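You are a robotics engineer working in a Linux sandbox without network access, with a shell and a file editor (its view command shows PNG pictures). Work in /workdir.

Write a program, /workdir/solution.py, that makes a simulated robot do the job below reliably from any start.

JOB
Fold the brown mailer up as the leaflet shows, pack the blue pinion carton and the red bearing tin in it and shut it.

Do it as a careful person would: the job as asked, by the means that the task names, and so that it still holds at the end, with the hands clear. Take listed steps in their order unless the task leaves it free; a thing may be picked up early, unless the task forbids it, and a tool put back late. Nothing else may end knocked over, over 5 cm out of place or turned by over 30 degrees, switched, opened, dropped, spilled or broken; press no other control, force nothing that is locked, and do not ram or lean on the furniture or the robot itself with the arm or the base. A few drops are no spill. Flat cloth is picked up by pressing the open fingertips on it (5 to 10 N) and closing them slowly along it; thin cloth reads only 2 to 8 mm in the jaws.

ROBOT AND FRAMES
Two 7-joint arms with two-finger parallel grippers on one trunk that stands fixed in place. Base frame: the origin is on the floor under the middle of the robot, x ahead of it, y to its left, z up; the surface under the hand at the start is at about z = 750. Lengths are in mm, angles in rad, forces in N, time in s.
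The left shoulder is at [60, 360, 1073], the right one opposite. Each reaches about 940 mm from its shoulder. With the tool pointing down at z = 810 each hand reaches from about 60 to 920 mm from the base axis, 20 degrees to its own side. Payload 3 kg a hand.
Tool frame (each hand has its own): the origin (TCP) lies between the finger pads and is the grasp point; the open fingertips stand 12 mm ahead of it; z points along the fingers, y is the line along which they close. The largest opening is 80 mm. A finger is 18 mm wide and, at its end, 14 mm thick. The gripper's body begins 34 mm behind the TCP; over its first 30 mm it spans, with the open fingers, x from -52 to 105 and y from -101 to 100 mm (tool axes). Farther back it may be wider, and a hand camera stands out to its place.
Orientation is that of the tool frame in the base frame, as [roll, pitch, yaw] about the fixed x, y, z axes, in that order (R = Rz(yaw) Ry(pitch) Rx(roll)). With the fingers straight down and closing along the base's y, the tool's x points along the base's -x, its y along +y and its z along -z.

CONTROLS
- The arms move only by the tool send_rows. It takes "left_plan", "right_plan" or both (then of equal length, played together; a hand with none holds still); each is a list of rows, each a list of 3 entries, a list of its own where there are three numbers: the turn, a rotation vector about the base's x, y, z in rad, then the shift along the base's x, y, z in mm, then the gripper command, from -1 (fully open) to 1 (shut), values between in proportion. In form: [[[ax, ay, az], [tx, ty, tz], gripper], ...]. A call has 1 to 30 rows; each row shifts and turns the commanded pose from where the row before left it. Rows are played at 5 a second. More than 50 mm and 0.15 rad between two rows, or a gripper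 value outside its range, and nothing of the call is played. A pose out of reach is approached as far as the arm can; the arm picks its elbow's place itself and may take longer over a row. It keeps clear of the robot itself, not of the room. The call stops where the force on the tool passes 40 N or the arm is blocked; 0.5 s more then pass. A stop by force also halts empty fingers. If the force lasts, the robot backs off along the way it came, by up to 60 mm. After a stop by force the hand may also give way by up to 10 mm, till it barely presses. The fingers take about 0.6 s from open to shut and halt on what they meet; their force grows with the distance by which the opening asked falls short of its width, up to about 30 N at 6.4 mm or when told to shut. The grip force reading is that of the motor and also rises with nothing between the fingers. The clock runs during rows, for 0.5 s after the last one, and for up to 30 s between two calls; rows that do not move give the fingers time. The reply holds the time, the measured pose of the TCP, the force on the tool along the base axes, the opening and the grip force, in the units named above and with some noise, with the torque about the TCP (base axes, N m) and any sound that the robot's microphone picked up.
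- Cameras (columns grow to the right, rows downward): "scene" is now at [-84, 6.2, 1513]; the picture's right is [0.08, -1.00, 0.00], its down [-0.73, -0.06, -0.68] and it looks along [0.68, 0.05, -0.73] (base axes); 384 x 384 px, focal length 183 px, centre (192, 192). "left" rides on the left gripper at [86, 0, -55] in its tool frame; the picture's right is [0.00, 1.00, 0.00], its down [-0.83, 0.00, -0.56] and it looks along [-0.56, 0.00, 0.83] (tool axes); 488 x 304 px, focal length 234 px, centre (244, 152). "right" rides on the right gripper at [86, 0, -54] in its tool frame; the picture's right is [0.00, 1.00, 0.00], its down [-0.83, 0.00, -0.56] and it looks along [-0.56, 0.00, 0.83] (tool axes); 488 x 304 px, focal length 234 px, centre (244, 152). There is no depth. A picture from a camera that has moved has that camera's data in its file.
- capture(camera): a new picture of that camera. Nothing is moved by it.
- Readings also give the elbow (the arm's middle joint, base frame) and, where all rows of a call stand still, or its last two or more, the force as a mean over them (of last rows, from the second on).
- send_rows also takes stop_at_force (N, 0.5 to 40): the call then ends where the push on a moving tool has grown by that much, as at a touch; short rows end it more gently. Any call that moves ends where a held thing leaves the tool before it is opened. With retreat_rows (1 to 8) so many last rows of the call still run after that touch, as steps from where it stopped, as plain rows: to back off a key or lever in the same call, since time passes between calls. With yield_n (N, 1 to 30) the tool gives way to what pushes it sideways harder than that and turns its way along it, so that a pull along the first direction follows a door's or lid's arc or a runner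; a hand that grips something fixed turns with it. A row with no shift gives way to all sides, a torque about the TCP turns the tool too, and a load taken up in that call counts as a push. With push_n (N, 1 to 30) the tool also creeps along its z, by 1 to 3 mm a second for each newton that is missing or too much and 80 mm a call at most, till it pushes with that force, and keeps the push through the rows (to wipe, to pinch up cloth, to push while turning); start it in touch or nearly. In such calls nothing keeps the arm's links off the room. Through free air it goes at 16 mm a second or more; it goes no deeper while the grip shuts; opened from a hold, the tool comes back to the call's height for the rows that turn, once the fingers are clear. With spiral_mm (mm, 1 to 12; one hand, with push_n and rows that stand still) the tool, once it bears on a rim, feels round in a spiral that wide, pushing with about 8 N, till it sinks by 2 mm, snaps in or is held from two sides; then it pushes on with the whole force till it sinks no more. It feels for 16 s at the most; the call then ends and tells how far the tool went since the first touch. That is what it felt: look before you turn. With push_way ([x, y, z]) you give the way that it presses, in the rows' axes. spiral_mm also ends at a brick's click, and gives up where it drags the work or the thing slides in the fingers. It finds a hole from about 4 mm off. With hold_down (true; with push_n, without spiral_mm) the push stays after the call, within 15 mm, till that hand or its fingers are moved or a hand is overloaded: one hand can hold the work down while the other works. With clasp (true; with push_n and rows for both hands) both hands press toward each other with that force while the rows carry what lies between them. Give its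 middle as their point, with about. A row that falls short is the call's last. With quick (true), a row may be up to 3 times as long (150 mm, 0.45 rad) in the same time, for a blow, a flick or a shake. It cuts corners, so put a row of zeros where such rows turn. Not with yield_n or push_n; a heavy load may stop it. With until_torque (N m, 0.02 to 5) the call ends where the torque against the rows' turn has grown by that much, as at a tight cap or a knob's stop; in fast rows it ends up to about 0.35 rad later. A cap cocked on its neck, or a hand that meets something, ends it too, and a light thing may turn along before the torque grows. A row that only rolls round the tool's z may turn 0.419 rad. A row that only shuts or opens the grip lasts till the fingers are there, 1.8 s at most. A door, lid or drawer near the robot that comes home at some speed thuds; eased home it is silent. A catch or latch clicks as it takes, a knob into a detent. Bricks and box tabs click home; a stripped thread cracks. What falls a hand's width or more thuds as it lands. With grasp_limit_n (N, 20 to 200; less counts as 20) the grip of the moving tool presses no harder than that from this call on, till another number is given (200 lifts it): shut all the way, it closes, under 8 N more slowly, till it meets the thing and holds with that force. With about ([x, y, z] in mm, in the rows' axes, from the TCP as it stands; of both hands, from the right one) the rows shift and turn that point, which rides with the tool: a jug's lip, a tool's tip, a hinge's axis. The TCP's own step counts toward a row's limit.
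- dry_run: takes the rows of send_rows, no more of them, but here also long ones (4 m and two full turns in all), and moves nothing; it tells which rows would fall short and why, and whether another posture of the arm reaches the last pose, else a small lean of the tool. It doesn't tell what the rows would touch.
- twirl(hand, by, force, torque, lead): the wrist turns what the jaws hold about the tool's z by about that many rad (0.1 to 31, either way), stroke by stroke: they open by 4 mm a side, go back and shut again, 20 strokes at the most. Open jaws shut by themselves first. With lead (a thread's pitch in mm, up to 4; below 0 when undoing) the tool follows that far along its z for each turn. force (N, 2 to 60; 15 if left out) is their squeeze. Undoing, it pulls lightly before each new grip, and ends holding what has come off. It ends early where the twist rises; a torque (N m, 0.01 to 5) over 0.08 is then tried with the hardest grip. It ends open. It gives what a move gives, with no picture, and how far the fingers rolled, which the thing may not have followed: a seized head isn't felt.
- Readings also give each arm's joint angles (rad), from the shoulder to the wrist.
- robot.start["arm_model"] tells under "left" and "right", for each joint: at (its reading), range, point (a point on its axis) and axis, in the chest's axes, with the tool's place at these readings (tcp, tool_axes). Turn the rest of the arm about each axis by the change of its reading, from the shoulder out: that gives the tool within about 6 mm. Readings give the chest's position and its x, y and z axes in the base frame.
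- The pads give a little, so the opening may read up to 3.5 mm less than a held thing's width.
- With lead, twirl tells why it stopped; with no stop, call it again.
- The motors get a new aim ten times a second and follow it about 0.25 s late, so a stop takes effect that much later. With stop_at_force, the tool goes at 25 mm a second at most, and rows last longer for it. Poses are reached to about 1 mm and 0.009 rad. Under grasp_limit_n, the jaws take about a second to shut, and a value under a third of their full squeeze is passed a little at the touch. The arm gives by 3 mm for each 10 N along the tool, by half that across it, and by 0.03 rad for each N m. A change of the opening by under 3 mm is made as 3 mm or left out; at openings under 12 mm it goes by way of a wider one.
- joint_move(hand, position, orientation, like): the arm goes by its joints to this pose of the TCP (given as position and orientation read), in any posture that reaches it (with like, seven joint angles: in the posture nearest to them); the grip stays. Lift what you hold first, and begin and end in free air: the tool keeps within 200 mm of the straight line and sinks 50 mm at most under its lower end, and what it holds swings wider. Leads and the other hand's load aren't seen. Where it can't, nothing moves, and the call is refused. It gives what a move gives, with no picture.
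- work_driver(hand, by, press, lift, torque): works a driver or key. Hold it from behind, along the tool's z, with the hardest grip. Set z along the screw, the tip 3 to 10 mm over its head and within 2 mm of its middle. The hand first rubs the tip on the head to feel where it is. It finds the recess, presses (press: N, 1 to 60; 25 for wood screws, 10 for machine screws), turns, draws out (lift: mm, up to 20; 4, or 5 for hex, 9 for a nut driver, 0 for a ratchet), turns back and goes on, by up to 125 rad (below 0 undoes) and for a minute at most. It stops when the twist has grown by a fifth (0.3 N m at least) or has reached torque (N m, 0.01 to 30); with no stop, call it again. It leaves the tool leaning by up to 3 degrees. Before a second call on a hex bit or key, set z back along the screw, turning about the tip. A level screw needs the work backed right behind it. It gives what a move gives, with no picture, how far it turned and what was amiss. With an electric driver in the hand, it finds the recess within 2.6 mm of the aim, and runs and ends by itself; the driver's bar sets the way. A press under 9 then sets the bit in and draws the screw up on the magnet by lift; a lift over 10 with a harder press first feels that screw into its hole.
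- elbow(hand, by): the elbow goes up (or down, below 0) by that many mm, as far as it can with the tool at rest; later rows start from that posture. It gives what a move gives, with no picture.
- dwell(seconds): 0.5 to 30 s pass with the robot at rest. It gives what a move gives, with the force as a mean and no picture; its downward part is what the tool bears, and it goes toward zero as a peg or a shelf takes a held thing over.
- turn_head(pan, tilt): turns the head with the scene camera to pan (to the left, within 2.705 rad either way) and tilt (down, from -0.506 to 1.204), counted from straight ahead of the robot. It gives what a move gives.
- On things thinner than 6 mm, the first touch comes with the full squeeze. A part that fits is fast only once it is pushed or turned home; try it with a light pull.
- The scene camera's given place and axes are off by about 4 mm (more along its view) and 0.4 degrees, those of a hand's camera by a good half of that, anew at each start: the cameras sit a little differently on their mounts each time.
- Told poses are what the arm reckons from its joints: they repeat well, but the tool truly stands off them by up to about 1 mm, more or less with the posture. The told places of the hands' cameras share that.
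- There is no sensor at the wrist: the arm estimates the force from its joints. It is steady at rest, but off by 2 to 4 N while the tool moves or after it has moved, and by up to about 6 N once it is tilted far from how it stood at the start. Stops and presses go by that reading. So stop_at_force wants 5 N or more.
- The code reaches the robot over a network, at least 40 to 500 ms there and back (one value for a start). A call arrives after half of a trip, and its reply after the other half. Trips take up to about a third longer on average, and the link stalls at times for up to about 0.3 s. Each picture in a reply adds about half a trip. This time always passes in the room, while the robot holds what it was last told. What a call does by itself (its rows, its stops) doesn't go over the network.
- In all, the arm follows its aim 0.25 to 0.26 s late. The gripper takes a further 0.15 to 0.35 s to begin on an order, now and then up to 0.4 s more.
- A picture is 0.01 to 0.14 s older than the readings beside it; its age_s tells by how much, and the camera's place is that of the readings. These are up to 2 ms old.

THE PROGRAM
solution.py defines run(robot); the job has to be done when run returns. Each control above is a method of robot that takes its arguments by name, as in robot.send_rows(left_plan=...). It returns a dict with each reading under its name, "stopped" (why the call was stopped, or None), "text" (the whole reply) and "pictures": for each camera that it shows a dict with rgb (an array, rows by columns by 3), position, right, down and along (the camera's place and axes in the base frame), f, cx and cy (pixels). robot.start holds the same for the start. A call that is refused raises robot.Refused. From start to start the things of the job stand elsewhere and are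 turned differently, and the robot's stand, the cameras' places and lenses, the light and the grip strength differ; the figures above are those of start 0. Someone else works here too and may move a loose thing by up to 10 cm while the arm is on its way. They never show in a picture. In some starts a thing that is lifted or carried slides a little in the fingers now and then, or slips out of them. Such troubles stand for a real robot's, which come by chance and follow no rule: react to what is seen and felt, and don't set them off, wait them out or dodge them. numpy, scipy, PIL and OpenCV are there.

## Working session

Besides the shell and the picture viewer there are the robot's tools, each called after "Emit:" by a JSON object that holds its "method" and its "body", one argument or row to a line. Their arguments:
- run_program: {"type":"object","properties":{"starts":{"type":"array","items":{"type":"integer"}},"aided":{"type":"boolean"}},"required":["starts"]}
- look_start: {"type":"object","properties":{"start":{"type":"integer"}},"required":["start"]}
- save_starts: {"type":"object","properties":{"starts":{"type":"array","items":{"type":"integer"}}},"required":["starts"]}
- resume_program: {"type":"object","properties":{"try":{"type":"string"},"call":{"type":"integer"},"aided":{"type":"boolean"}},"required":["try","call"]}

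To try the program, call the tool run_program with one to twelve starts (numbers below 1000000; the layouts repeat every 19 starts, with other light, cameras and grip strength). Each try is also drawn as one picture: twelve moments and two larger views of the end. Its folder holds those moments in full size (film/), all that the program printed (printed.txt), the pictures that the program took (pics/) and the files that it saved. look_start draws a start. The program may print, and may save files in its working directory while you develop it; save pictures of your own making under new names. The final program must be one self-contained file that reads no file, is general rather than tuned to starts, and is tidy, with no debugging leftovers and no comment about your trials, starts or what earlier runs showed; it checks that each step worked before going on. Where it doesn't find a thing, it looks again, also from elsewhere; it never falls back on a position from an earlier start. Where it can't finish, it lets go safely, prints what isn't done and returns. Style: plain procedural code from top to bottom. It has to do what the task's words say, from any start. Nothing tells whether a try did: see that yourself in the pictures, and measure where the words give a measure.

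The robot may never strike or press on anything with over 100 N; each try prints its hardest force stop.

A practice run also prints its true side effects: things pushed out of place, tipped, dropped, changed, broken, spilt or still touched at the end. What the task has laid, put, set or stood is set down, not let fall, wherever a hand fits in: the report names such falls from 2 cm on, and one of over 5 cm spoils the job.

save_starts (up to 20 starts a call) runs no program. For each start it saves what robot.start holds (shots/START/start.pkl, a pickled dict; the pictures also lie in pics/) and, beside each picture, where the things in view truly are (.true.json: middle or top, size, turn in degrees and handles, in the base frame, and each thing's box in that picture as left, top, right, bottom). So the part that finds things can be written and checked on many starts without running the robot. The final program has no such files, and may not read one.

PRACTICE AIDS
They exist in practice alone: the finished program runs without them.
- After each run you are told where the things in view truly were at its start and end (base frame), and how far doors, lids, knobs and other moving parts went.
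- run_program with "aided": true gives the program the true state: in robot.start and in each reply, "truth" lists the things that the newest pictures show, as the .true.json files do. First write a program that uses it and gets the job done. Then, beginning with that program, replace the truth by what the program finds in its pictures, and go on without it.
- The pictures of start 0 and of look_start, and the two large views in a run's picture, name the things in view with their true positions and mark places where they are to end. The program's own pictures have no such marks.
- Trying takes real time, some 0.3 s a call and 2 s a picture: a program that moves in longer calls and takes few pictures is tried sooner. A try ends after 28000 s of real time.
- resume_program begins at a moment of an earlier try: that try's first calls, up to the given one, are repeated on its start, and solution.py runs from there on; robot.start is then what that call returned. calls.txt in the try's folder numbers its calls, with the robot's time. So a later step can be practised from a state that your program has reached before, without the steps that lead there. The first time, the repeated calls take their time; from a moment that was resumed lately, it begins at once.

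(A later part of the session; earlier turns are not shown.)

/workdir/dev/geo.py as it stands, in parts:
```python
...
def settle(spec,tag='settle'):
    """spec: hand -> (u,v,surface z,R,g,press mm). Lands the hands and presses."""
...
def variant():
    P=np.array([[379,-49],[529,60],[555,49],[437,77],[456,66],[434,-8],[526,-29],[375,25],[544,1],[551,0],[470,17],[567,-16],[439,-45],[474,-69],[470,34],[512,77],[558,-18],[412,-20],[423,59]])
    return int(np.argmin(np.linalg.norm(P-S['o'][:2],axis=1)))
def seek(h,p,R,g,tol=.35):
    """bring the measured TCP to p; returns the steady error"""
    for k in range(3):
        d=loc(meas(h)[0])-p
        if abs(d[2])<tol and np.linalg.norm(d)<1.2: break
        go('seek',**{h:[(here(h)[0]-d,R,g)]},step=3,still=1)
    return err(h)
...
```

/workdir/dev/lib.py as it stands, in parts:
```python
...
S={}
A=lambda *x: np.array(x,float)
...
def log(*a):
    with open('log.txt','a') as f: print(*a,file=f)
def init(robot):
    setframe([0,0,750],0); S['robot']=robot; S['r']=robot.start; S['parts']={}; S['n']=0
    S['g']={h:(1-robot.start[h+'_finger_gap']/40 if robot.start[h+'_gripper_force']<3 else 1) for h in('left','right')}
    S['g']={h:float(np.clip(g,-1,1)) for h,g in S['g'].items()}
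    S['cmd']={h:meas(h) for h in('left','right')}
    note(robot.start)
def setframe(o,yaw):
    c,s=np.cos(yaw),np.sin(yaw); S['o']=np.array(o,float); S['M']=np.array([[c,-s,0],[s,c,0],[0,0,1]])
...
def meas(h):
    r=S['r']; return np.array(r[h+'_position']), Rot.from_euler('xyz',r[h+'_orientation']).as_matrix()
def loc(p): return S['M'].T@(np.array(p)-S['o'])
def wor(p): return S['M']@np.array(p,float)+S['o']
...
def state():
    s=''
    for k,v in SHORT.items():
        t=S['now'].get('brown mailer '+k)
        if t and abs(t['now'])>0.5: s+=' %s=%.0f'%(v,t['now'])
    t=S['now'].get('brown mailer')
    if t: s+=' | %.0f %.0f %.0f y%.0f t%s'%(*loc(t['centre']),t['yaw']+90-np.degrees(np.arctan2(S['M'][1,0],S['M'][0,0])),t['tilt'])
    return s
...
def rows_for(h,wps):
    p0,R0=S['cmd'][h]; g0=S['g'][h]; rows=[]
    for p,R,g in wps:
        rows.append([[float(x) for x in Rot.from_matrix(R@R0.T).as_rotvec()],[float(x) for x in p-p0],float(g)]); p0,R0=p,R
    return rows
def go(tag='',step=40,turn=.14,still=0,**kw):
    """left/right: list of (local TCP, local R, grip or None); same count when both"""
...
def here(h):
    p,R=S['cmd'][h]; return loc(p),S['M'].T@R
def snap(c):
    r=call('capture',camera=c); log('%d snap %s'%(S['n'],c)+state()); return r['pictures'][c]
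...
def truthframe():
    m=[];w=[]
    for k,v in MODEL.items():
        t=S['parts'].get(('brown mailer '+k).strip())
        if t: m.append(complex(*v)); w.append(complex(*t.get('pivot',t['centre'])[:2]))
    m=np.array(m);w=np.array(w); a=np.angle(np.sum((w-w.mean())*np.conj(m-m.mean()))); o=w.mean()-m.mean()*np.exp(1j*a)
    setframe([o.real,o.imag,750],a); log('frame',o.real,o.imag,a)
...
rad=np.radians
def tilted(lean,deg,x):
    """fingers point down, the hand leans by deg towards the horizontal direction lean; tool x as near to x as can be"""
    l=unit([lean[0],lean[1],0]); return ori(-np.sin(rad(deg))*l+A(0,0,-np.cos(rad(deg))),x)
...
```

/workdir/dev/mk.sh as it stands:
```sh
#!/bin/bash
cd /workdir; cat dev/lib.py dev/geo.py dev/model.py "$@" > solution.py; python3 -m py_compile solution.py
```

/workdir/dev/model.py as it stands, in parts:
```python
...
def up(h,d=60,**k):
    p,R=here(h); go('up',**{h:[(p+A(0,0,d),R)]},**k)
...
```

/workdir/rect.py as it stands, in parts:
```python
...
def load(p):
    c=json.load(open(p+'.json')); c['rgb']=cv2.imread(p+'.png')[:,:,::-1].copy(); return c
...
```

```bash
cd /workdir && cut -c1-230 runs/015_start12/log.txt | head -34; grep -h STOP runs/015*/log.txt | cut -c1-250
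```

```text
frame 438.8 -44.6 11.0 n=7 res 0.5
1 pre t=3 l p[ 59.9 329.6 250.3] e[-0.1 -0.4  0.3] F[-1.   0.8 -2.3] g12.2 r p[  0.5  -1.4 149.7] e[ 0.5 -1.4 -0.3] F[-0.   0.3 -0.3] g80.2 | 0 -0 1 y-0 t0
2 above t=6 r p[-0.2 -0.4 20.2] e[-0.2 -0.4  0.6] F[1.6 1.8 1.2] g80.2 | 0 -0 1 y-0 t0
3 settle t=8 r p[-0.1  0.8 17. ] e[-0.3  0.4  2.6] F[-2.4 -1.5  5.2] g79.8 | 0 -0 1 y-0 t0
4 press t=9 r p[-0.1  0.9 16.8] e[-0.3  0.5  6.9] F[-4.5 -3.6 16. ] g79.8 | 0 -0 1 y-0 t0
5 drag t=10 r p[  1.9 -40.8  17.3] e[  1.8 -41.2   7.4] F[-1.5  0.   1.1] g80.2 STOP stopped in row 2 (right hand):  limit at 40 N ; reset | 1 -42 2 y11 t0
6 up t=11 r p[  1.8 -41.2  56.9] e[-0.1 -0.4 -0.4] F[0.  0.4 1.1] g80.2 | 1 -42 2 y11 t0
7 snap scene | 1 -42 2 y11 t0
frame 440.0 -41.7 10.5 n=13 res 0.6
8 pre t=17 r p[ 34.8 -14.9  58.5] e[-0.2  0.1 -1.5] F[-2.1  0.9  0.7] g80.2 | -0 -0 2 y1 t0
9 above t=18 r p[ 34.5 -15.1  18.9] e[-0.5 -0.1 -1.2] F[-1.8 -0.4 -0.6] g80.2 | -0 -0 2 y1 t0
10 settle t=20 r p[ 34.7 -15.3  17.5] e[-0.7 -0.4  0.6] F[-3.1 -2.1  5.6] g79.8 | -0 -0 1 y1 t0
11 press t=22 r p[ 34.7 -15.3  17.2] e[-0.7 -0.4  6.8] F[-8.7 -5.5 22.8] g79.8 | -0 -0 1 y1 t0
12 pre t=25 l p[-126.1   29.7   60. ] e[-1.1 -0.3  0. ] F[-1.   1.5 -0.8] g12.2 | 0 1 1 y1 t0
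13 over t=26 l p[-124.8   29.6   16.5] e[-1.  -0.4  0.5] F[ 0.1  2.  -0.4] g12.2 | 0 1 1 y1 t0
14 seek t=28 l p[-124.    30.8   13.1] e[-1.2  0.4  0.1] F[-0.7  2.  -1. ] g12.2 | 0 1 1 y1 t0
15 seek t=29 l p[-123.2   29.8   13.1] e[-0.7  0.2 -0.3] F[-0.9  1.7 -1.2] g12.2 | 0 1 1 y1 t0
16 seek t=30 l p[-123.6   29.7   14.5] e[-0.5 -0.1  0.7] F[-1.   1.6 -1.5] g12.2 | 0 1 1 y1 t0
17 bite t=32 l p[-118.9   30.2   13.4] e[-2.6  0.1  0.6] F[-0.6  0.5 -1.6] g12.2 STOP stopped in row 5 (right hand):  limit at 40 N ; reset | 2 1 1 y-0 t0
18 lift t=35 l p[-96.2  30.6  56. ] e[-0.1  0.5 -0.1] F[-0.6  0.9 -0.7] g12.2 | 2 1 1 y1 t0
19 catch t=38 l p[-87.   30.2  58.3] e[-0.3  0.1  0.3] F[-0.7  0.7 -1.6] g12.2 | 3 1 2 y-0 t0
20 fold t=41 l p[-35.   30.7  41.4] e[-13.5   0.6  22.5] F[-1.1  0.5  0.4] g12.2 | 3 1 1 y-0 t0 left hand out of reach, approached as far as the arm can: row 7 (row 7: the arm would meet the other arm; short by 9.0 mm and 0.0 rad)
21  held 5  | 3 1 1 y-0 t0
22 back t=47 l p[-35.1  30.7  41.5] e[ 67.5   0.6 -77.1] F[-1.   0.5  0.4] g12.2 | 3 1 1 y-0 t0 left hand out of reach, approached as far as the arm can: row 1 (row 1: the arm would meet the other arm; short by 13.0 mm and 0.0 rad
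23 up t=48 r p[ 36.3 -14.9 117.5] e[-0.4 -0.5  0.1] F[-1.1  1.9  0.1] g80.2 | 3 1 1 y-0 t0
24 pre t=53 l p[199.4 149.3 150.2] e[-0.6 -0.7  0.2] F[-0.6  1.  -0.2] g39.9 | 3 1 1 y-0 t0
25 pre t=58 r p[-15.3 -31.1 119.3] e[-0.3 -1.1 -0.7] F[-1.5  1.7  0.6] g63.8 | 3 1 1 y-0 t0
26 above t=60 r p[-15.4 -30.7  17.9] e[-0.4 -0.7 -0.8] F[-2.   1.5  0.8] g63.8 | 3 1 1 y-0 t0
27 settle t=62 r p[-15.2 -30.   16. ] e[-0.6 -0.8  1. ] F[-1.2 -1.9  6.8] g64.2 | 3 1 1 y-0 t0
28 press t=64 r p[-15.1 -30.1  15.7] e[-0.5 -0.8  7.2] F[-4.7 -3.6 23.6] g64.2 | 3 1 1 y-0 t0
29 over t=66 l p[251.6  40.9  20.7] e[-1.  -1.1  0.7] F[-1.   0.8 -0.6] g39.9 | 3 1 1 y-0 t0
30 seek t=67 l p[252.   42.   17.8] e[-1.6 -1.1  0.9] F[-0.6  1.2 -1.3] g39.9 | 3 1 1 y-0 t0
31 bite t=69 l p[245.4  42.1  17.5] e[-0.8 -1.   0.9] F[ 0.9 -1.  -0.3] g40.3 | 3 1 1 y-0 t0
32 lift t=72 l p[219.7  41.9  61.5] e[-1.1 -1.2  0.7] F[ 0.   1.3 -1.5] g39.9 | 3 1 1 y-0 t0
5 drag t=10 r p[  1.9 -40.8  17.3] e[  1.8 -41.2   7.4] F[-1.5  0.   1.1] g80.2 STOP stopped in row 2 (right hand):  limit at 40 N ; reset | 1 -42 2 y11 t0
17 bite t=32 l p[-118.9   30.2   13.4] e[-2.6  0.1  0.6] F[-0.6  0.5 -1.6] g12.2 STOP stopped in row 5 (right hand):  limit at 40 N ; reset | 2 1 1 y-0 t0
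5 drag t=9 r p[  0.5 -48.4  17. ] e[  0.7 -48.    6.8] F[ 0.2  0.1 -0.3] g80.0 STOP stopped in row 2 (right hand):  limit at 40 N ; reset | 0 -49 2 y7 t0
5 drag t=11 r p[ -0.2 -15.1  17.1] e[  0.4 -14.9   7. ] F[0.3 1.3 0.9] g79.8 STOP stopped in row 2 (right hand):  limit at 40 N ; reset | -0 -16 1 y-4 t0
```

```bash
cd /workdir && for s in 5 13; do grep -E " (press|seek|bite|lift|catch|fold|in|shut) " runs/015_start$s/log.txt | cut -c1-200; echo; done; python3 -c "
import pickle;d=pickle.load(open('shots/5/start.pkl','rb'));print(d['arm_model']['left']); print([k for k in d])"
```

```text
4 press t=10 r p[-0.5  0.6 16.8] e[0.2 0.7 6.7] F[-1.6 -3.1 14.9] g80.1 | -0 -0 1 y-0 t0
5 drag t=11 r p[ -0.2 -15.1  17.1] e[  0.4 -14.9   7. ] F[0.3 1.3 0.9] g79.8 STOP stopped in row 2 (right hand):  limit at 40 N ; reset | -0 -16 1 y-4 t0
11 press t=25 r p[ 34.8 -15.1  16.9] e[ 0.1 -1.4  6.9] F[-5.2 -7.5 22.2] g80.1 | 0 0 1 y-0 t0
14 seek t=32 l p[-123.2   29.6   13.3] e[ 0.8  0.4 -0.4] F[-1.   0.4  0. ] g11.9 | 0 0 1 y-0 t0
15 bite t=34 l p[-119.4   30.4   13.7] e[-1.8  0.7 -0.2] F[-6.5  2.8  1.1] g11.9 | 1 1 1 y-0 t0
16 lift t=37 l p[-97.4  30.4  57.4] e[-0.   0.8  0.2] F[-0.9  0.5 -1.2] g11.9 | 2 1 1 y-0 t0
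17 catch t=41 l p[-87.9  30.   59.8] e[0.1 0.4 0.7] F[-0.1 -0.1 -1.3] g11.9 | 2 1 1 y-0 t0
18 fold t=45 l p[-23.5  29.   20.3] e[-0.7 -0.6  0.3] F[-0.   0.6 -0.3] g11.9 | 2 1 1 y-0 t0
26 press t=72 r p[-14.5 -29.9  15.7] e[-0.4 -1.3  7.1] F[-2.8 -5.9 22.3] g64.0 | 3 1 1 y-0 t0
28 seek t=76 l p[252.7  42.   18.2] e[ 0.1 -0.5  1.3] F[-1.7  0.6  0.4] g39.9 | 3 1 1 y-0 t0
29 seek t=78 l p[252.5  42.1  17.4] e[ 0.  -0.4  1.2] F[-1.4  0.4  0.2] g39.9 | 3 1 1 y-0 t0
30 bite t=80 l p[249.4  44.3  18.8] e[4.7 1.9 2.4] F[9.9 1.2 0.2] g41.6 Lid=1 | 2 2 1 y-0 t0
31 lift t=83 l p[219.5  41.7  60.5] e[ 0.3 -0.7 -0.1] F[-0.4  1.5 -1.3] g39.9 tuck=-1 | 1 2 1 y1 t0
32 in t=85 l p[207.3  41.9  45.6] e[-0.2 -0.5  0.4] F[-0.9  0.8 -0.4] g39.9 tuck=-1 | 1 2 1 y1 t0
33 shut t=88 l p[217.6  42.2  42.5] e[ 0.4 -0.2  0.5] F[-0.2  1.1 -0.2] g0.0 tuck=-1 | 2 2 1 y1 t0
46 press t=123 r p[   0.2 -140.5   17. ] e[ 0.1 -1.   7.5] F[-3.7 -0.6 27.9] g80.1 tuck=-1 | 2 2 2 y-0 t0

4 press t=8 r p[ 0.3  0.2 16.7] e[0.5 0.5 6.5] F[-2.7 -2.  15.7] g80.0 | 0 -0 1 y-0 t0
5 drag t=9 r p[  0.5 -48.4  17. ] e[  0.7 -48.    6.8] F[ 0.2  0.1 -0.3] g80.0 STOP stopped in row 2 (right hand):  limit at 40 N ; reset | 0 -49 2 y7 t0
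11 press t=21 r p[ 35.1 -14.8  17. ] e[-0.2 -0.1  6.9] F[-8.3 -4.  22.5] g79.8 | 0 1 1 y-0 t0
14 seek t=27 l p[-124.    29.4   12.9] e[ 0.1  0.3 -0.1] F[-0.7 -0.1 -0.6] g12.4 | 0 1 1 y-0 t0
15 seek t=28 l p[-123.7   29.9   14. ] e[0.2 0.2 0.4] F[-1.1  1.  -1. ] g12.4 | 0 1 1 y-0 t0
16 seek t=30 l p[-123.7   29.8   14. ] e[ 0.3 -0.   0.9] F[-1.2  1.1 -1. ] g12.4 | 0 1 1 y-0 t0
17 bite t=31 l p[-119.    30.6   13. ] e[-1.9  0.5  0.4] F[-6.9  0.6  1.4] g12.4 | 2 1 1 y-0 t0
18 lift t=35 l p[-97.2  30.1  55.9] e[-0.3  0.1  0. ] F[-1.7  0.7  0.7] g12.4 | 3 1 1 y-0 t0
19 catch t=39 l p[-87.6  29.9  58.3] e[-0.1 -0.1  0.5] F[-1.9 -0.5 -0.8] g12.4 | 3 1 1 y-0 t0
20 fold t=41 l p[-41.6  30.   46. ] e[-19.4  -0.   27.3] F[-2.  -0.5  0.8] g12.4 | 3 1 1 y-0 t0 left hand out of reach, approached as far as the arm can: row 6 (row 6: the arm would meet the other arm
28 press t=64 r p[-14.7 -29.7  15.7] e[-0.3  0.   7. ] F[-5.5 -1.9 22. ] g64.0 | 2 1 1 y-0 t0
30 seek t=67 l p[252.3  42.   17.7] e[-1.2  0.1  0. ] F[-1.8 -0.5 -0.3] g40.4 | 2 1 1 y-0 t0
31 bite t=69 l p[244.8  42.1  18.5] e[-1.1  0.1  1. ] F[-0.8  0.5 -0.6] g40.4 | 3 1 1 y-0 t0
32 lift t=72 l p[219.8  42.5  62.4] e[-0.6  0.6  0.7] F[-2.8  0.2 -0.1] g40.4 | 3 1 1 y-0 t0
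33 in t=74 l p[207.9  42.3  46.9] e[-0.9  0.4  0.6] F[-0.2 -0.6  0.4] g40.4 | 3 1 1 y-0 t0
34 shut t=76 l p[217.5  42.6  43.7] e[-0.9  0.7  0.5] F[-0.9 -1.2  0.7] g0.0 | 3 1 1 y-0 t0
47 press t=108 r p[  -0.6 -140.3   17. ] e[-1.1  0.2  7.8] F[-5.9  4.  26. ] g80.0 rT=1 | 3 1 2 y-0 t0

{'at': [0.20124, -0.06388, 0.07924, 2.36597, 0.00698, 0.83898, 0.27611], 'range': [[-2.86234, 2.86234], [-1.72788, 1.72788], [-2.86234, 2.86234], [0.10472, 3.03687], [-2.86234, 2.86234], [-0.57596, 3.12414], [-3.64774, 2.07694]], 'point': [[60.0, 360.0, 0.0], [60.0, 360.0, 0.0], [40.2, 364.0, 315.4], [119.3, 341.2, 320.6], [447.2, 247.9, 125.5], [447.2, 247.9, 125.5], [531.9, 224.0, 18.5]], 'axis': [[0.0, 0.0, -1.0], [0.1998, 0.9798, 0.0], [0.0626, -0.0128, -0.998], [0.2765, 0.961, 0.0051], [-0.7161, 0.2026, 0.668], [0.2721, 0.9623, -0.0002], [-0.0002, 0.0002, 1.0]], 'slides': [False, False, False, False, False, False, False], 'tcp': [531.9, 223.9, -81.5], 'tool_axes': [[-1.0, -0.0006, -0.0002], [-0.0006, 1.0, -0.0002], [0.0002, -0.0002, -1.0]]}
['stopped', 'text', 'clock', 'left_position', 'left_orientation', 'left_force', 'left_moment', 'left_finger_gap', 'left_gripper_force', 'left_joint angles', 'left_elbow', 'right_position', 'right_orientation', 'right_force', 'right_moment', 'right_finger_gap', 'right_gripper_force', 'right_joint angles', 'right_elbow', 'chest position', 'chest axes', 'head pan, tilt', 'pictures', 'arm_model']
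```

```bash
cd /workdir && cat > dev/e11.py <<'E'

def trial(kind,H,d,r0,bite,z,rise,hold):
    truthframe()
    d3=A(*d,0)
    if kind=='x': g=.7; R=tilted(d,0,[-1,0,0]); c=A(-8.8*np.sign(R[:,0]@d3),0,12)
    elif kind=='pad': g=-1; R=tilted(d,2.5,[0,1,0]); c=A(0,40*np.sign(R[:,1]@d3),12)
    elif kind=='back': g=1; R=tilted(d,0,[0,1,0]); c=A(0,-14*np.sign(R[:,1]@d3),12)
    P=lambda s,z,e=0:(A(*H,z)+s*d3-R@c-e,R,g)
    p=P(r0+3,z)[0]
    go('over',left=[(p+A(0,0,20),R,g),(p+A(0,0,2),R,g)],still=1)
    e=seek('left',p,R,g)
    go('bite',left=[P(r0-bite,z,e)],step=2,still=2); f=S['M'].T@np.array(S['r']['left_force']); st=S['r']['stopped']
    zt=(loc(meas('left')[0])+R@c)[2]
    go('lift',left=[P(r0-bite-.8,z+9,e)],step=rise,still=2); f2=S['M'].T@np.array(S['r']['left_force']); st=st or S['r']['stopped']
    log('RES',kind,d,'bite',bite,'z %.1f/%.1f'%(z,zt),'rise',rise,f,f2,'STOP' if st else '',state())
    go('off',left=[P(r0+5,z+9,e),P(r0+5,z+20,e)],step=10)
    if st: up('right',10); hold()
def run(robot):
    init(robot); truthframe(); var=variant(); V=tilted([1,0],0,[-1,0,0])
    if var==13:
        go('pre',right=[(A(0,0,150),V,-1)],left=[(A(60,330,250),V,.7)]); snap('right')
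        k=1
        for lean,diag,press,step in [(12,0,2,8),(12,0,2,3),(12,0,4,3),(12,0,6,1.5),(0,0,2,3),(0,0,4,3),(25,0,2,8),(25,0,4,3),(25,0,6,3)]:
            truthframe(); R=tilted([0,-1],lean,[0,-1,0])
            settle({'right':(0,0,3,R,-1,press)}); f=S['r']['right_force']
            p,R=here('right'); r=go('drag',right=[(p+A(0,50*k,0),R)],step=step); k=-k
            log('RES drag',lean,press,step,f,r['right_force'],r['stopped'] and 'STOP',state()); up('right',15)
        for n,step in[(5,8),(10,8),(10,4)]:
            truthframe(); R=tilted([0,-1],12,[0,-1,0])
            settle({'right':(0,0,3,R,-1,1)}); p,R=here('right')
            r=go('drag',right=[(p+A(0,50*k,0),R)],step=step,push_n=n); k=-k
            log('RES push_n',n,step,r['right_force'],r['stopped'],state()); up('right',15)
        return
    Hd=tilted([0,-1],20,[0,-1,0])
    if var==5:
        go('pre',right=[(A(0,-60,120),Hd,-1)],left=[(A(-150,150,150),V,.7)]); snap('right')
        hold=lambda: settle({'right':(5,-62,3,Hd,-1,7)}); hold()
        for k,b,z,rs in [('x',3,1,4),('x',6,1,4),('x',6,1,1),('x',9,1,4),('x',4,.3,4),('back',4,1,4),('back',7,1,4),('pad',3,1.3,4),('pad',5,1.3,4),('pad',8,1.3,4)]:
            trial(k,(-51.5,55),(-1,0),60.5,b,z,rs,hold)
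    else:
        go('pre',right=[(A(0,-60,120),Hd,-1)],left=[(A(200,150,150),V,.7)]); snap('left')
        hold=lambda: settle({'right':(5,-10,3,Hd,-1,7)}); hold()
        for k,b,z,rs in [('x',3,1,4),('x',6,1,4),('x',6,1,1),('back',4,1,4),('back',7,1,4),('pad',3,1.3,4),('pad',5,1.3,4),('pad',5,1.3,1),('pad',8,1.3,4)]:
            trial(k,(212.1,10),(1,0),55,b,z,rs,hold)
E
dev/mk.sh dev/e11.py; python3 dev/mock.py 5 12 13 2>&1 | tail -8
```

```text
   CLEARANCE lift 10.780271797344563
   CLEARANCE bite 11.664254022757955
   CLEARANCE lift 10.780271797344563
   CLEARANCE bite 8.719130489685568
   CLEARANCE lift 7.809140452915673
5 calls 55 time 88
12 calls 50 time 83
13 calls 60 time 115
```

Emit:
{"method": "run_program", "body": {
  "starts": [5,12,13],
  "aided": true
}}

```text
start 5: the program ran to its end; ended at 119 s after 65 calls; force stops 0; side effects: spares mailer is still touched; spares mailer back is still touched; picture: runs/016_start5/film.png
truly, at the start (base frame, mm): brown mailer middle [434.0, -8.0, 751.0], turned -94.0 degrees; blue pinion carton middle [538.0, 269.0, 759.0], turned 21.0 degrees; brown mailer inside top [438.0, -8.0, 753.0], turned -94.0 degrees; red bearing tin middle [535.0, -203.0, 758.0], turned -56.0 degrees; brown mailer left inner wall middle [447.0, 172.0, 751.0], turned to -0.0 degrees (shut 90.0, open 0.0); brown mailer left wall top middle [444.0, 140.0, 751.0], turned to -0.0 degrees (shut 90.0, open 0.0); brown mailer left back ear middle [521.0, 89.0, 751.0], turned to 0.0 degrees (shut 90.0, open 0.0); brown mailer left outer wall middle [442.0, 106.0, 751.0], turned to -0.0 degrees (shut 90.0, open 0.0); brown mailer left lid wing middle [603.0, 75.0, 751.0], turned to 0.0 degrees (shut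 90.0, open 0.0); brown mailer right lid wing middle [589.0, -113.0, 751.0], turned to 0.0 degrees (shut 90.0, open 0.0); parts scale middle [665.0, -500.0, 759.0], turned -90.0 degrees; yellow club t-shirt middle [511.0, 462.0, 802.0], its own corners (two of the hem, then the upper outer ends) [[631.0, 483.0, 805.0], [628.0, 418.0, 800.0], [541.0, 391.0, 801.0], [545.0, 534.0, 803.0]], the middle of its top edge [636.0, 462.0, 799.0], 27% lying open; brown mailer right back ear middle [507.0, -116.0, 751.0], turned to 0.0 degrees (shut 90.0, open 0.0); brown mailer right inner wall middle [421.0, -188.0, 751.0], turned to -0.0 degrees (shut 90.0, open 0.0); brown mailer left front ear middle [361.0, 100.0, 751.0], turned to -0.0 degrees (shut 90.0, open 0.0); folded yellow club t-shirt middle [531.0, 469.0, 781.0], turned -89.0 degrees
truly, at the end (base frame, mm): brown mailer middle [445.0, -13.0, 751.0], turned -101.0 degrees; blue pinion carton middle [538.0, 269.0, 759.0], turned 21.0 degrees; brown mailer inside top [449.0, -13.0, 753.0], turned -101.0 degrees; brown mailer left front ear middle [385.0, 103.0, 752.0], turned to 0.0 degrees (shut 90.0, open 0.0); brown mailer right outer wall middle [424.0, -125.0, 752.0], turned to 0.0 degrees (shut 90.0, open 0.0); brown mailer front wall middle [365.0, 3.0, 752.0], turned to 0.0 degrees (shut 90.0, open 0.0); brown mailer right back ear middle [505.0, -128.0, 752.0], turned to 0.0 degrees (shut 90.0, open 0.0); brown mailer right wall top middle [417.0, -158.0, 752.0], turned to -0.0 degrees (shut 90.0, open 0.0); brown mailer right front ear middle [347.0, -98.0, 752.0], turned to 0.0 degrees (shut 90.0, open 0.0); brown mailer back wall middle [526.0, -28.0, 752.0], turned to 0.0 degrees (shut 90.0, open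 0.0); brown mailer left outer wall middle [466.0, 99.0, 752.0], turned to 0.0 degrees (shut 90.0, open 0.0); brown mailer right inner wall middle [411.0, -190.0, 752.0], turned to -0.0 degrees (shut 90.0, open 0.0); brown mailer left wall top middle [473.0, 133.0, 752.0], turned to -0.0 degrees (shut 90.0, open 0.0); brown mailer left inner wall middle [479.0, 165.0, 752.0], turned to -0.0 degrees (shut 90.0, open 0.0); brown mailer right lid wing middle [587.0, -136.0, 752.0], turned to 0.0 degrees (shut 90.0, open 0.0); brown mailer left back ear middle [543.0, 73.0, 752.0], turned to -0.0 degrees (shut 90.0, open 0.0)
truly, parts that move: brown mailer left inner wall turns from 90 (shut) to 0 (open) degrees: -0 at the start, -0 to -0 on the way, -0 at the end; brown mailer left wall top turns from 90 (shut) to 0 (open) degrees: -0 at the start, -0 to -0 on the way, -0 at the end; brown mailer left back ear turns from 90 (shut) to 0 (open) degrees: 0 at the start, 0 to 0 on the way, -0 at the end; brown mailer left outer wall turns from 90 (shut) to 0 (open) degrees: -0 at the start, -0 to 0.1 on the way, 0 at the end; brown mailer left lid wing turns from 90 (shut) to 0 (open) degrees: 0 at the start, 0 to 0 on the way, 0 at the end; brown mailer right lid wing turns from 90 (shut) to 0 (open) degrees: 0 at the start, 0 to 0 on the way, 0 at the end; brown mailer right back ear turns from 90 (shut) to 0 (open) degrees: 0 at the start, 0 to 0 on the way, 0 at the end; brown mailer right inner wall turns from 90 (shut) to 0 (open) degrees: -0 at the start, -0 to -0 on the way, -0 at the end

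start 12: the program ran to its end; ended at 102 s after 64 calls; force stops 1, the hardest at 40 N; side effects: spares mailer is still touched; spares mailer back is still touched; picture: runs/016_start12/film.png
truly, at the start (base frame, mm): brown mailer middle [439.0, -45.0, 751.0], turned -79.0 degrees; blue pinion carton middle [525.0, 243.0, 759.0], turned -1.0 degrees; brown mailer inside top [443.0, -44.0, 753.0], turned -79.0 degrees; red bearing tin middle [568.0, -238.0, 758.0], turned -78.0 degrees; brown mailer right inner wall middle [473.0, -222.0, 751.0], turned to -0.0 degrees (shut 90.0, open 0.0); brown mailer right wall top middle [467.0, -190.0, 751.0], turned to -0.0 degrees (shut 90.0, open 0.0); brown mailer right outer wall middle [461.0, -157.0, 751.0], turned to -0.0 degrees (shut 90.0, open 0.0); brown mailer right back ear middle [538.0, -130.0, 751.0], turned to 0.0 degrees (shut 90.0, open 0.0); brown mailer left lid wing middle [580.0, 79.0, 751.0], turned to 0.0 degrees (shut 90.0, open 0.0); brown mailer right lid wing middle [616.0, -106.0, 751.0], turned to 0.0 degrees (shut 90.0, open 0.0); brown mailer right front ear middle [379.0, -161.0, 751.0], turned to -0.0 degrees (shut 90.0, open 0.0); yellow club t-shirt middle [511.0, 412.0, 802.0], its own corners (two of the hem, then the upper outer ends) [[631.0, 433.0, 805.0], [628.0, 368.0, 800.0], [541.0, 341.0, 801.0], [545.0, 484.0, 803.0]], the middle of its top edge [636.0, 412.0, 799.0], 27% lying open; brown mailer left back ear middle [498.0, 71.0, 751.0], turned to 0.0 degrees (shut 90.0, open 0.0); brown mailer back wall middle [520.0, -29.0, 751.0], turned to -0.0 degrees (shut 90.0, open 0.0); folded yellow club t-shirt middle [531.0, 419.0, 781.0], turned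 -89.0 degrees; mailer leaflet middle [870.0, 95.0, 883.0], turned -91.0 degrees
truly, at the end (base frame, mm): brown mailer middle [435.0, -45.0, 751.0], turned -78.0 degrees; blue pinion carton middle [525.0, 243.0, 759.0], turned -1.0 degrees; brown mailer inside top [438.0, -44.0, 753.0], turned -78.0 degrees; red bearing tin middle [568.0, -238.0, 758.0], turned -78.0 degrees; brown mailer tuck flap middle [668.0, 5.0, 753.0], turned to 1.2 degrees (shut 90.0, open 0.0); brown mailer back wall middle [515.0, -28.0, 751.0], turned to 0.0 degrees (shut 90.0, open 0.0); brown mailer lid middle [593.0, -11.0, 752.0], turned to 0.4 degrees (shut 90.0, open 0.0); brown mailer front wall middle [355.0, -63.0, 752.0], turned to 0.5 degrees (shut 90.0, open 0.0); brown mailer right outer wall middle [459.0, -157.0, 752.0], turned to 0.7 degrees (shut 90.0, open 0.0); brown mailer right back ear middle [535.0, -128.0, 752.0], turned to 0.0 degrees (shut 90.0, open 0.0); brown mailer left lid wing middle [573.0, 81.0, 752.0], turned to -0.0 degrees (shut 90.0, open 0.0); brown mailer left outer wall middle [410.0, 66.0, 752.0], turned to 0.2 degrees (shut 90.0, open 0.0); brown mailer right front ear middle [378.0, -163.0, 752.0], turned to 0.0 degrees (shut 90.0, open 0.0); brown mailer right lid wing middle [613.0, -103.0, 752.0], turned to -0.0 degrees (shut 90.0, open 0.0); brown mailer left back ear middle [492.0, 72.0, 752.0], turned to 0.0 degrees (shut 90.0, open 0.0); brown mailer left front ear middle [334.0, 38.0, 752.0], turned to 0.0 degrees (shut 90.0, open 0.0)
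truly, parts that move: brown mailer right inner wall turns from 90 (shut) to 0 (open) degrees: -0 at the start, -0 to -0 on the way, -0 at the end; brown mailer right wall top turns from 90 (shut) to 0 (open) degrees: -0 at the start, -0.1 to -0 on the way, -0.1 at the end; brown mailer right outer wall turns from 90 (shut) to 0 (open) degrees: -0 at the start, -0 to 0.8 on the way, 0.7 at the end; brown mailer right back ear turns from 90 (shut) to 0 (open) degrees: 0 at the start, 0 to 0 on the way, 0 at the end; brown mailer left lid wing turns from 90 (shut) to 0 (open) degrees: 0 at the start, 0 to 0 on the way, -0 at the end; brown mailer right lid wing turns from 90 (shut) to 0 (open) degrees: 0 at the start, 0 to 0 on the way, -0 at the end; brown mailer right front ear turns from 90 (shut) to 0 (open) degrees: -0 at the start, -0 to -0 on the way, 0 at the end; brown mailer left back ear turns from 90 (shut) to 0 (open) degrees: 0 at the start, 0 to 0 on the way, 0 at the end

start 13: the program ran to its end; ended at 105 s after 59 calls; force stops 7, the hardest at 40 N; side effects: none; picture: runs/016_start13/film.png
truly, at the start (base frame, mm): brown mailer middle [474.0, -69.0, 751.0], turned -83.0 degrees; blue pinion carton middle [568.0, 216.0, 759.0], turned -15.0 degrees; brown mailer inside top [478.0, -68.0, 753.0], turned -83.0 degrees; red bearing tin middle [614.0, -249.0, 758.0], turned -67.0 degrees; brown mailer right inner wall middle [497.0, -248.0, 751.0], turned to -0.0 degrees (shut 90.0, open 0.0); brown mailer right wall top middle [492.0, -216.0, 751.0], turned to -0.0 degrees (shut 90.0, open 0.0); brown mailer left inner wall middle [451.0, 110.0, 751.0], turned to -0.0 degrees (shut 90.0, open 0.0); brown mailer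 right outer wall middle [488.0, -182.0, 751.0], turned to -0.0 degrees (shut 90.0, open 0.0); brown mailer left wall top middle [455.0, 78.0, 751.0], turned to -0.0 degrees (shut 90.0, open 0.0); brown mailer right back ear middle [567.0, -160.0, 751.0], turned to 0.0 degrees (shut 90.0, open 0.0); yellow club t-shirt middle [561.0, 412.0, 802.0], its own corners (two of the hem, then the upper outer ends) [[681.0, 433.0, 805.0], [678.0, 368.0, 800.0], [591.0, 341.0, 801.0], [595.0, 484.0, 803.0]], the middle of its top edge [686.0, 412.0, 799.0], 27% lying open; brown mailer left outer wall middle [459.0, 44.0, 751.0], turned to -0.0 degrees (shut 90.0, open 0.0); brown mailer left back ear middle [541.0, 43.0, 751.0], turned to 0.0 degrees (shut 90.0, open 0.0); brown mailer right front ear middle [407.0, -181.0, 751.0], turned to -0.0 degrees (shut 90.0, open 0.0); instruction sheet middle [435.0, -450.0, 750.0], its own corners [[323.0, -387.0, 750.0], [338.0, -535.0, 750.0], [547.0, -513.0, 750.0], [532.0, -366.0, 750.0]], 100% lying open; brown mailer right lid wing middle [647.0, -142.0, 751.0], turned to 0.0 degrees (shut 90.0, open 0.0)
truly, at the end (base frame, mm): brown mailer middle [504.0, -190.0, 752.0], turned -81.0 degrees; blue pinion carton middle [568.0, 216.0, 759.0], turned -15.0 degrees; brown mailer inside top [508.0, -190.0, 753.0], turned -81.0 degrees; brown mailer front wall middle [423.0, -204.0, 752.0], turned to 0.1 degrees (shut 90.0, open 0.0); brown mailer back wall middle [585.0, -177.0, 751.0], turned to 0.0 degrees (shut 90.0, open 0.0); brown mailer right outer wall middle [523.0, -303.0, 752.0], turned to 0.1 degrees (shut 90.0, open 0.0); brown mailer right front ear middle [441.0, -305.0, 752.0], turned to 0.1 degrees (shut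 90.0, open 0.0); brown mailer right back ear middle [600.0, -278.0, 752.0], turned to 0.4 degrees (shut 90.0, open 0.0); brown mailer left outer wall middle [485.0, -78.0, 752.0], turned to 0.0 degrees (shut 90.0, open 0.0); brown mailer left front ear middle [408.0, -102.0, 752.0], turned to 0.1 degrees (shut 90.0, open 0.0); brown mailer left back ear middle [567.0, -76.0, 752.0], turned to 0.1 degrees (shut 90.0, open 0.0); brown mailer left wall top middle [480.0, -44.0, 752.0], turned to 0.0 degrees (shut 90.0, open 0.0); brown mailer lid middle [664.0, -164.0, 752.0], turned to 0.0 degrees (shut 90.0, open 0.0); brown mailer right inner wall middle [534.0, -369.0, 752.0], turned to 0.2 degrees (shut 90.0, open 0.0); brown mailer right lid wing middle [680.0, -257.0, 752.0], turned to 0.2 degrees (shut 90.0, open 0.0); brown mailer left inner wall middle [474.0, -12.0, 752.0], turned to 0.0 degrees (shut 90.0, open 0.0)
truly, parts that move: brown mailer right inner wall turns from 90 (shut) to 0 (open) degrees: -0 at the start, -0 to 0.2 on the way, 0.2 at the end; brown mailer right wall top turns from 90 (shut) to 0 (open) degrees: -0 at the start, -0 to 0.2 on the way, 0.2 at the end; brown mailer left inner wall turns from 90 (shut) to 0 (open) degrees: -0 at the start, -0 to -0 on the way, 0 at the end; brown mailer right outer wall turns from 90 (shut) to 0 (open) degrees: -0 at the start, -0 to 0.2 on the way, 0.1 at the end; brown mailer left wall top turns from 90 (shut) to 0 (open) degrees: -0 at the start, -0 to -0 on the way, 0 at the end; brown mailer right back ear turns from 90 (shut) to 0 (open) degrees: 0 at the start, 0 to 0.4 on the way, 0.4 at the end; brown mailer left outer wall turns from 90 (shut) to 0 (open) degrees: -0 at the start, -0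 to 0.1 on the way, 0 at the end; brown mailer left back ear turns from 90 (shut) to 0 (open) degrees: 0 at the start, 0 to 0.1 on the way, 0.1 at the end
```

```bash
cd /workdir && for s in 5 12 13; do grep -E "RES|reach" runs/016_start$s/log.txt | cut -c1-200; echo; done
```

```text
RES x (-1, 0) bite 3 z 1.0/1.3 rise 4 [-5.3  1.3  0.2] [-2.9  0.5 -1.8]   F=6 | 2 -0 1 y-1 t0
RES x (-1, 0) bite 6 z 1.0/1.0 rise 4 [-8.7  3.2  2.3] [-6.2  1.  -1. ]   F=7 | 2 0 1 y-1 t0
RES x (-1, 0) bite 6 z 1.0/0.8 rise 1 [-8.6  2.8  1.2] [-7.4  2.6 -1.7]   F=7 | 2 -1 1 y-1 t0
RES x (-1, 0) bite 9 z 1.0/0.6 rise 4 [-10.7   4.8   0.9] [-7.5  4.1 -3. ]   F=7 | 4 -2 1 y-2 t0
RES x (-1, 0) bite 4 z 0.3/0.6 rise 4 [-8.2  1.9  2.2] [-6.5  3.1 -1.8]   F=7 | 1 -0 1 y-1 t0
RES back (-1, 0) bite 4 z 1.0/1.0 rise 4 [-5.4  1.1 -0.6] [-5.3  1.  -2.1]   F=8 | 1 -0 1 y-0 t0
RES back (-1, 0) bite 7 z 1.0/0.8 rise 4 [-7.6  3.2 -0.1] [-6.9  3.2 -1.6]   F=8 | 2 -1 1 y-1 t0
51 lift t=97 l p[-75.6  55.2  16.1] e[-7.7  1.2 -6.8] F[-0.3  1.  -0.3] g79.4 | -1 -0 1 y-0 t0 left hand out of reach, approached as far as the arm can: row 2 (row 2: the arm would meet the other arm;
RES pad (-1, 0) bite 3 z 1.3/1.1 rise 4 [-0.4  0.2  0.3] [-0.3  1.  -0.3]   | -1 -0 1 y-0 t0
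52 off t=98 l p[-75.6  55.2  16.1] e[  1.1   1.2 -17.8] F[-0.3  1.  -0.3] g79.4 | -1 -0 1 y-0 t0 left hand out of reach, approached as far as the arm can: row 1 (row 1: the arm would meet the other ar
53 over t=100 l p[-75.1  55.4  16.1] e[ 0.5  0.4 -0.9] F[-0.5  0.9 -0.4] g79.4 | -0 -0 1 y-0 t0 left hand out of reach, approached as far as the arm can: row 1 (row 1: the arm would meet the other arm
58 lift t=108 l p[-75.2  55.3  16.1] e[-7.1  1.4 -4.7] F[-0.4  0.9 -0.3] g79.4 | -0 -0 1 y-0 t0 left hand out of reach, approached as far as the arm can: row 2 (row 2: the arm would meet the other arm
RES pad (-1, 0) bite 5 z 1.3/2.4 rise 4 [-0.4  0.9 -0.3] [-0.4  0.9 -0.3]   | -0 -0 1 y-0 t0
59 off t=109 l p[-75.2  55.3  16.1] e[  3.7   1.4 -15.7] F[-0.3  1.  -0.3] g79.4 | -0 -0 1 y-0 t0 left hand out of reach, approached as far as the arm can: row 1 (row 1: the arm would meet the other a
60 over t=110 l p[-74.9  55.4  16.1] e[ 0.7  0.4 -0.9] F[-0.4  0.9 -0.4] g79.4 | -0 -0 1 y-0 t0 left hand out of reach, approached as far as the arm can: row 1 (row 1: the arm would meet the other arm
64 lift t=117 l p[-75.8  54.4  14.9] e[-11.6  -0.7  -8.2] F[0.1 0.6 0. ] g79.4 | -0 -0 1 y-0 t0 left hand out of reach, approached as far as the arm can: row 2 (row 2: the arm would meet the other arm
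RES pad (-1, 0) bite 8 z 1.3/1.2 rise 4 [ 0.1  0.5 -0.1] [0.1 0.6 0. ]   | -0 -0 1 y-0 t0

RES x (1, 0) bite 3 z 1.0/2.3 rise 4 [ 7.6  0.1 -1.7] [ 7.   1.4 -0.4]   Lid=3 tuck=1 | 0 -1 1 y-0 t0
RES x (1, 0) bite 6 z 1.0/2.7 rise 4 [ 8.7  0.2 -1.2] [10.1  1.4 -1.5]   Lid=4 tuck=1 | -1 -0 1 y-0 t0
RES x (1, 0) bite 6 z 1.0/3.2 rise 1 [11.3  0.3 -1.7] [10.9  1.1 -0.7]   Lid=4 tuck=1 | -1 -0 1 y1 t0
RES back (1, 0) bite 4 z 1.0/0.2 rise 4 [ 6.4 -1.2 -1. ] [ 8.6  0.7 -1. ]   Lid=3 tuck=1 | 0 -0 1 y0 t0
RES back (1, 0) bite 7 z 1.0/4.2 rise 4 [ 9.5  0.1 -0.2] [ 8.6  2.3 -1.1]   Lid=4 tuck=1 | 0 0 1 y0 t0
RES pad (1, 0) bite 3 z 1.3/1.9 rise 4 [ 5.2  1.1 -1.6] [ 7.3  0.4 -1.5]   B=1 Lid=3 tuck=1 | 0 0 1 y0 t0
RES pad (1, 0) bite 5 z 1.3/2.8 rise 4 [10.  -0.5 -0.9] [ 9.8  0.1 -0.5]   Lid=4 tuck=1 | 0 0 1 y0 t0
RES pad (1, 0) bite 5 z 1.3/3.0 rise 1 [ 8.8 -0.7 -0.4] [ 8.4  1.4 -2.1]   Lid=3 tuck=1 | 0 0 1 y0 t0
RES pad (1, 0) bite 8 z 1.3/3.7 rise 4 [-0.7  0.8 -1.1] [ 0.3  0.9 -2.5] STOP  rO=1 tuck=1 | -4 0 1 y0 t0

RES drag 12 2 8 [-0.2, -1.7, 5.5] [-1.7, -1.5, 5.9] None  | 2 33 1 y-1 t0
RES drag 12 2 3 [-1.3, 0.0, 5.8] [-1.0, 5.0, 8.0] None  | 1 -34 1 y1 t0
RES drag 12 4 3 [-2.3, 1.0, 10.6] [0.2, -0.3, 1.4] STOP  | -0 -0 1 y-0 t0
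RES drag 12 6 1.5 [-5.0, -2.3, 16.9] [-1.7, 0.4, 1.7] STOP  | 3 -30 1 y-0 t0
RES drag 0 2 3 [-3.0, -0.3, 8.7] [0.1, 1.4, 1.7] STOP  | 0 9 1 y-0 t0
RES drag 0 4 3 [-1.4, 0.3, 8.6] [-2.9, 4.7, 9.9] None  | 1 -29 1 y1 t0
RES drag 25 2 8 [-2.8, -0.9, 7.6] [-0.8, 0.7, 1.1] STOP  | 1 12 1 y-0 t0
RES drag 25 4 3 [-1.9, -0.7, 11.7] [-0.4, 6.3, 12.9] None  | 2 -35 1 y0 t0
RES drag 25 6 3 [-5.1, -0.9, 18.6] [0.1, -1.6, 0.6] STOP  | 0 1 1 y-0 t0
RES push_n 5 8 [-0.2, 1.7, -0.8] stopped in row 7 (right hand): the force on the tool passed its limit at 40 N (the readings are from after the stop); the commanded pose is now the measured one  | 1 -
RES push_n 10 8 [-0.2, 1.4, 0.1] stopped in row 5 (right hand): the force on the tool passed its limit at 40 N (the readings are from after the stop); the commanded pose is now the measured one  | 1 1
RES push_n 10 4 [-0.9, 6.1, 12.4] None  | 1 -35 1 y1 t0
```

```bash
cd /workdir && cat > dev/e12.py <<'E'
import re
def run(robot):
    init(robot); setframe([500,-50,950],0); V=tilted([1,0],0,[-1,0,0]); out=[]
    go('pre',right=[(A(0,0,0),V,.7)],left=[(A(0,330,0),V,.7)])
    first=True
    for ry in (0,90):
      go('r',right=[(A(0,0,0),Rot.from_euler('z',ry,degrees=True).as_matrix()@V,.7)])
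      for ly in (0,-90):
        L=Rot.from_euler('z',ly,degrees=True).as_matrix()@V
        go('l',left=[(A(0,330,0),L,.7)])
        for dz in (-100,-50,0,50,100,170):
          res=[]
          for az in (0,30,60,90,120,150,180):
            d=A(np.cos(rad(az)),np.sin(rad(az)),0); R0=300 if az>60 else 280
            pts=[A(np.cos(rad(a))*R0,np.sin(rad(a))*R0,dz) for a in np.linspace(90,az,4)]+[d*r+A(0,0,dz) for r in np.linspace(R0-10,20,26)]
            rows=rows_for('left',[(wor(p),L,.7) for p in pts])
            r=robot.dry_run(left_plan=rows); t=r['text']
            if first: log(t); log({k:v for k,v in r.items() if k not in('text','truth','pictures')}); first=False
            m=re.search(r'row (\d+): ([^;]*); short by ([\d.]+)',t)
            if m:
                k=int(m.group(1)); b=np.linalg.norm(pts[k-1][:2])+float(m.group(3)); res.append('%4.0f%s'%(b,' ' if 'other arm' in m.group(2) and k>4 else '?'))
                out.append((ry,ly,dz,az,k,b,m.group(2)))
            else: res.append('   - ')
          log('RES',ry,ly,'%4d'%dz,*res)
    json.dump(out,open('probe.json','w'))
E
dev/mk.sh dev/e12.py; python3 dev/mock.py 5 2>&1 | tail -3
```

```text
5 calls 175 time 184
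```

Emit:
{"method": "run_program", "body": {
  "starts": [5]
}}

```text
start 5: the program ran to its end; ended at 105 s after 175 calls; force stops 0; side effects: none; picture: runs/017_start5/film.png
truly, at the start (base frame, mm): brown mailer middle [434.0, -8.0, 751.0], turned -94.0 degrees; blue pinion carton middle [538.0, 269.0, 759.0], turned 21.0 degrees; brown mailer inside top [438.0, -8.0, 753.0], turned -94.0 degrees; red bearing tin middle [535.0, -203.0, 758.0], turned -56.0 degrees; brown mailer left inner wall middle [447.0, 172.0, 751.0], turned to -0.0 degrees (shut 90.0, open 0.0); brown mailer left wall top middle [444.0, 140.0, 751.0], turned to -0.0 degrees (shut 90.0, open 0.0); brown mailer left back ear middle [521.0, 89.0, 751.0], turned to 0.0 degrees (shut 90.0, open 0.0); brown mailer left outer wall middle [442.0, 106.0, 751.0], turned to -0.0 degrees (shut 90.0, open 0.0); brown mailer left lid wing middle [603.0, 75.0, 751.0], turned to 0.0 degrees (shut 90.0, open 0.0); brown mailer right lid wing middle [589.0, -113.0, 751.0], turned to 0.0 degrees (shut 90.0, open 0.0); parts scale middle [665.0, -500.0, 759.0], turned -90.0 degrees; yellow club t-shirt middle [511.0, 462.0, 802.0], its own corners (two of the hem, then the upper outer ends) [[631.0, 483.0, 805.0], [628.0, 418.0, 800.0], [541.0, 391.0, 801.0], [545.0, 534.0, 803.0]], the middle of its top edge [636.0, 462.0, 799.0], 27% lying open; brown mailer right back ear middle [507.0, -116.0, 751.0], turned to 0.0 degrees (shut 90.0, open 0.0); brown mailer right inner wall middle [421.0, -188.0, 751.0], turned to -0.0 degrees (shut 90.0, open 0.0); brown mailer left front ear middle [361.0, 100.0, 751.0], turned to -0.0 degrees (shut 90.0, open 0.0); folded yellow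 club t-shirt middle [531.0, 469.0, 781.0], turned -89.0 degrees
truly, at the end (base frame, mm): brown mailer middle [434.0, -8.0, 751.0], turned -94.0 degrees; blue pinion carton middle [538.0, 269.0, 759.0], turned 21.0 degrees; brown mailer inside top [438.0, -8.0, 753.0], turned -94.0 degrees; red bearing tin middle [535.0, -203.0, 758.0], turned -56.0 degrees; brown mailer back wall middle [516.0, -14.0, 751.0], turned to -0.0 degrees (shut 90.0, open 0.0); brown mailer right back ear middle [507.0, -116.0, 751.0], turned to 0.0 degrees (shut 90.0, open 0.0); brown mailer lid middle [596.0, -19.0, 751.0], turned to -0.0 degrees (shut 90.0, open 0.0); brown mailer right outer wall middle [426.0, -122.0, 751.0], turned to -0.0 degrees (shut 90.0, open 0.0); brown mailer right lid wing middle [589.0, -113.0, 751.0], turned to 0.0 degrees (shut 90.0, open 0.0); brown mailer left inner wall middle [447.0, 172.0, 751.0], turned to -0.0 degrees (shut 90.0, open 0.0); yellow club t-shirt middle [511.0, 462.0, 802.0], its own corners (two of the hem, then the upper outer ends) [[631.0, 483.0, 805.0], [628.0, 418.0, 800.0], [541.0, 391.0, 801.0], [545.0, 534.0, 803.0]], the middle of its top edge [636.0, 462.0, 799.0], 27% lying open; brown mailer right wall top middle [423.0, -155.0, 751.0], turned to -0.0 degrees (shut 90.0, open 0.0); brown mailer left back ear middle [521.0, 89.0, 751.0], turned to 0.0 degrees (shut 90.0, open 0.0); brown mailer left wall top middle [444.0, 140.0, 751.0], turned to -0.0 degrees (shut 90.0, open 0.0); brown mailer front wall middle [352.0, -2.0, 751.0], turned to 0.0 degrees (shut 90.0, open 0.0); brown mailer right inner wall middle [421.0, -188.0, 751.0], turned to -0.0 degrees (shut 90.0, open 0.0)
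truly, parts that move: brown mailer left inner wall turns from 90 (shut) to 0 (open) degrees: -0 at the start, -0 to -0 on the way, -0 at the end; brown mailer left wall top turns from 90 (shut) to 0 (open) degrees: -0 at the start, -0 to -0 on the way, -0 at the end; brown mailer left back ear turns from 90 (shut) to 0 (open) degrees: 0 at the start, 0 to 0 on the way, 0 at the end; brown mailer left outer wall turns from 90 (shut) to 0 (open) degrees: -0 at the start, -0 to -0 on the way, -0 at the end; brown mailer left lid wing turns from 90 (shut) to 0 (open) degrees: 0 at the start, 0 to 0 on the way, 0 at the end; brown mailer right lid wing turns from 90 (shut) to 0 (open) degrees: 0 at the start, 0 to 0 on the way, 0 at the end; brown mailer right back ear turns from 90 (shut) to 0 (open) degrees: 0 at the start, 0 to 0 on the way, 0 at the end; brown mailer right inner wall turns from 90 (shut) to 0 (open) degrees: -0 at the start, -0 to -0 on the way, -0 at the end
```

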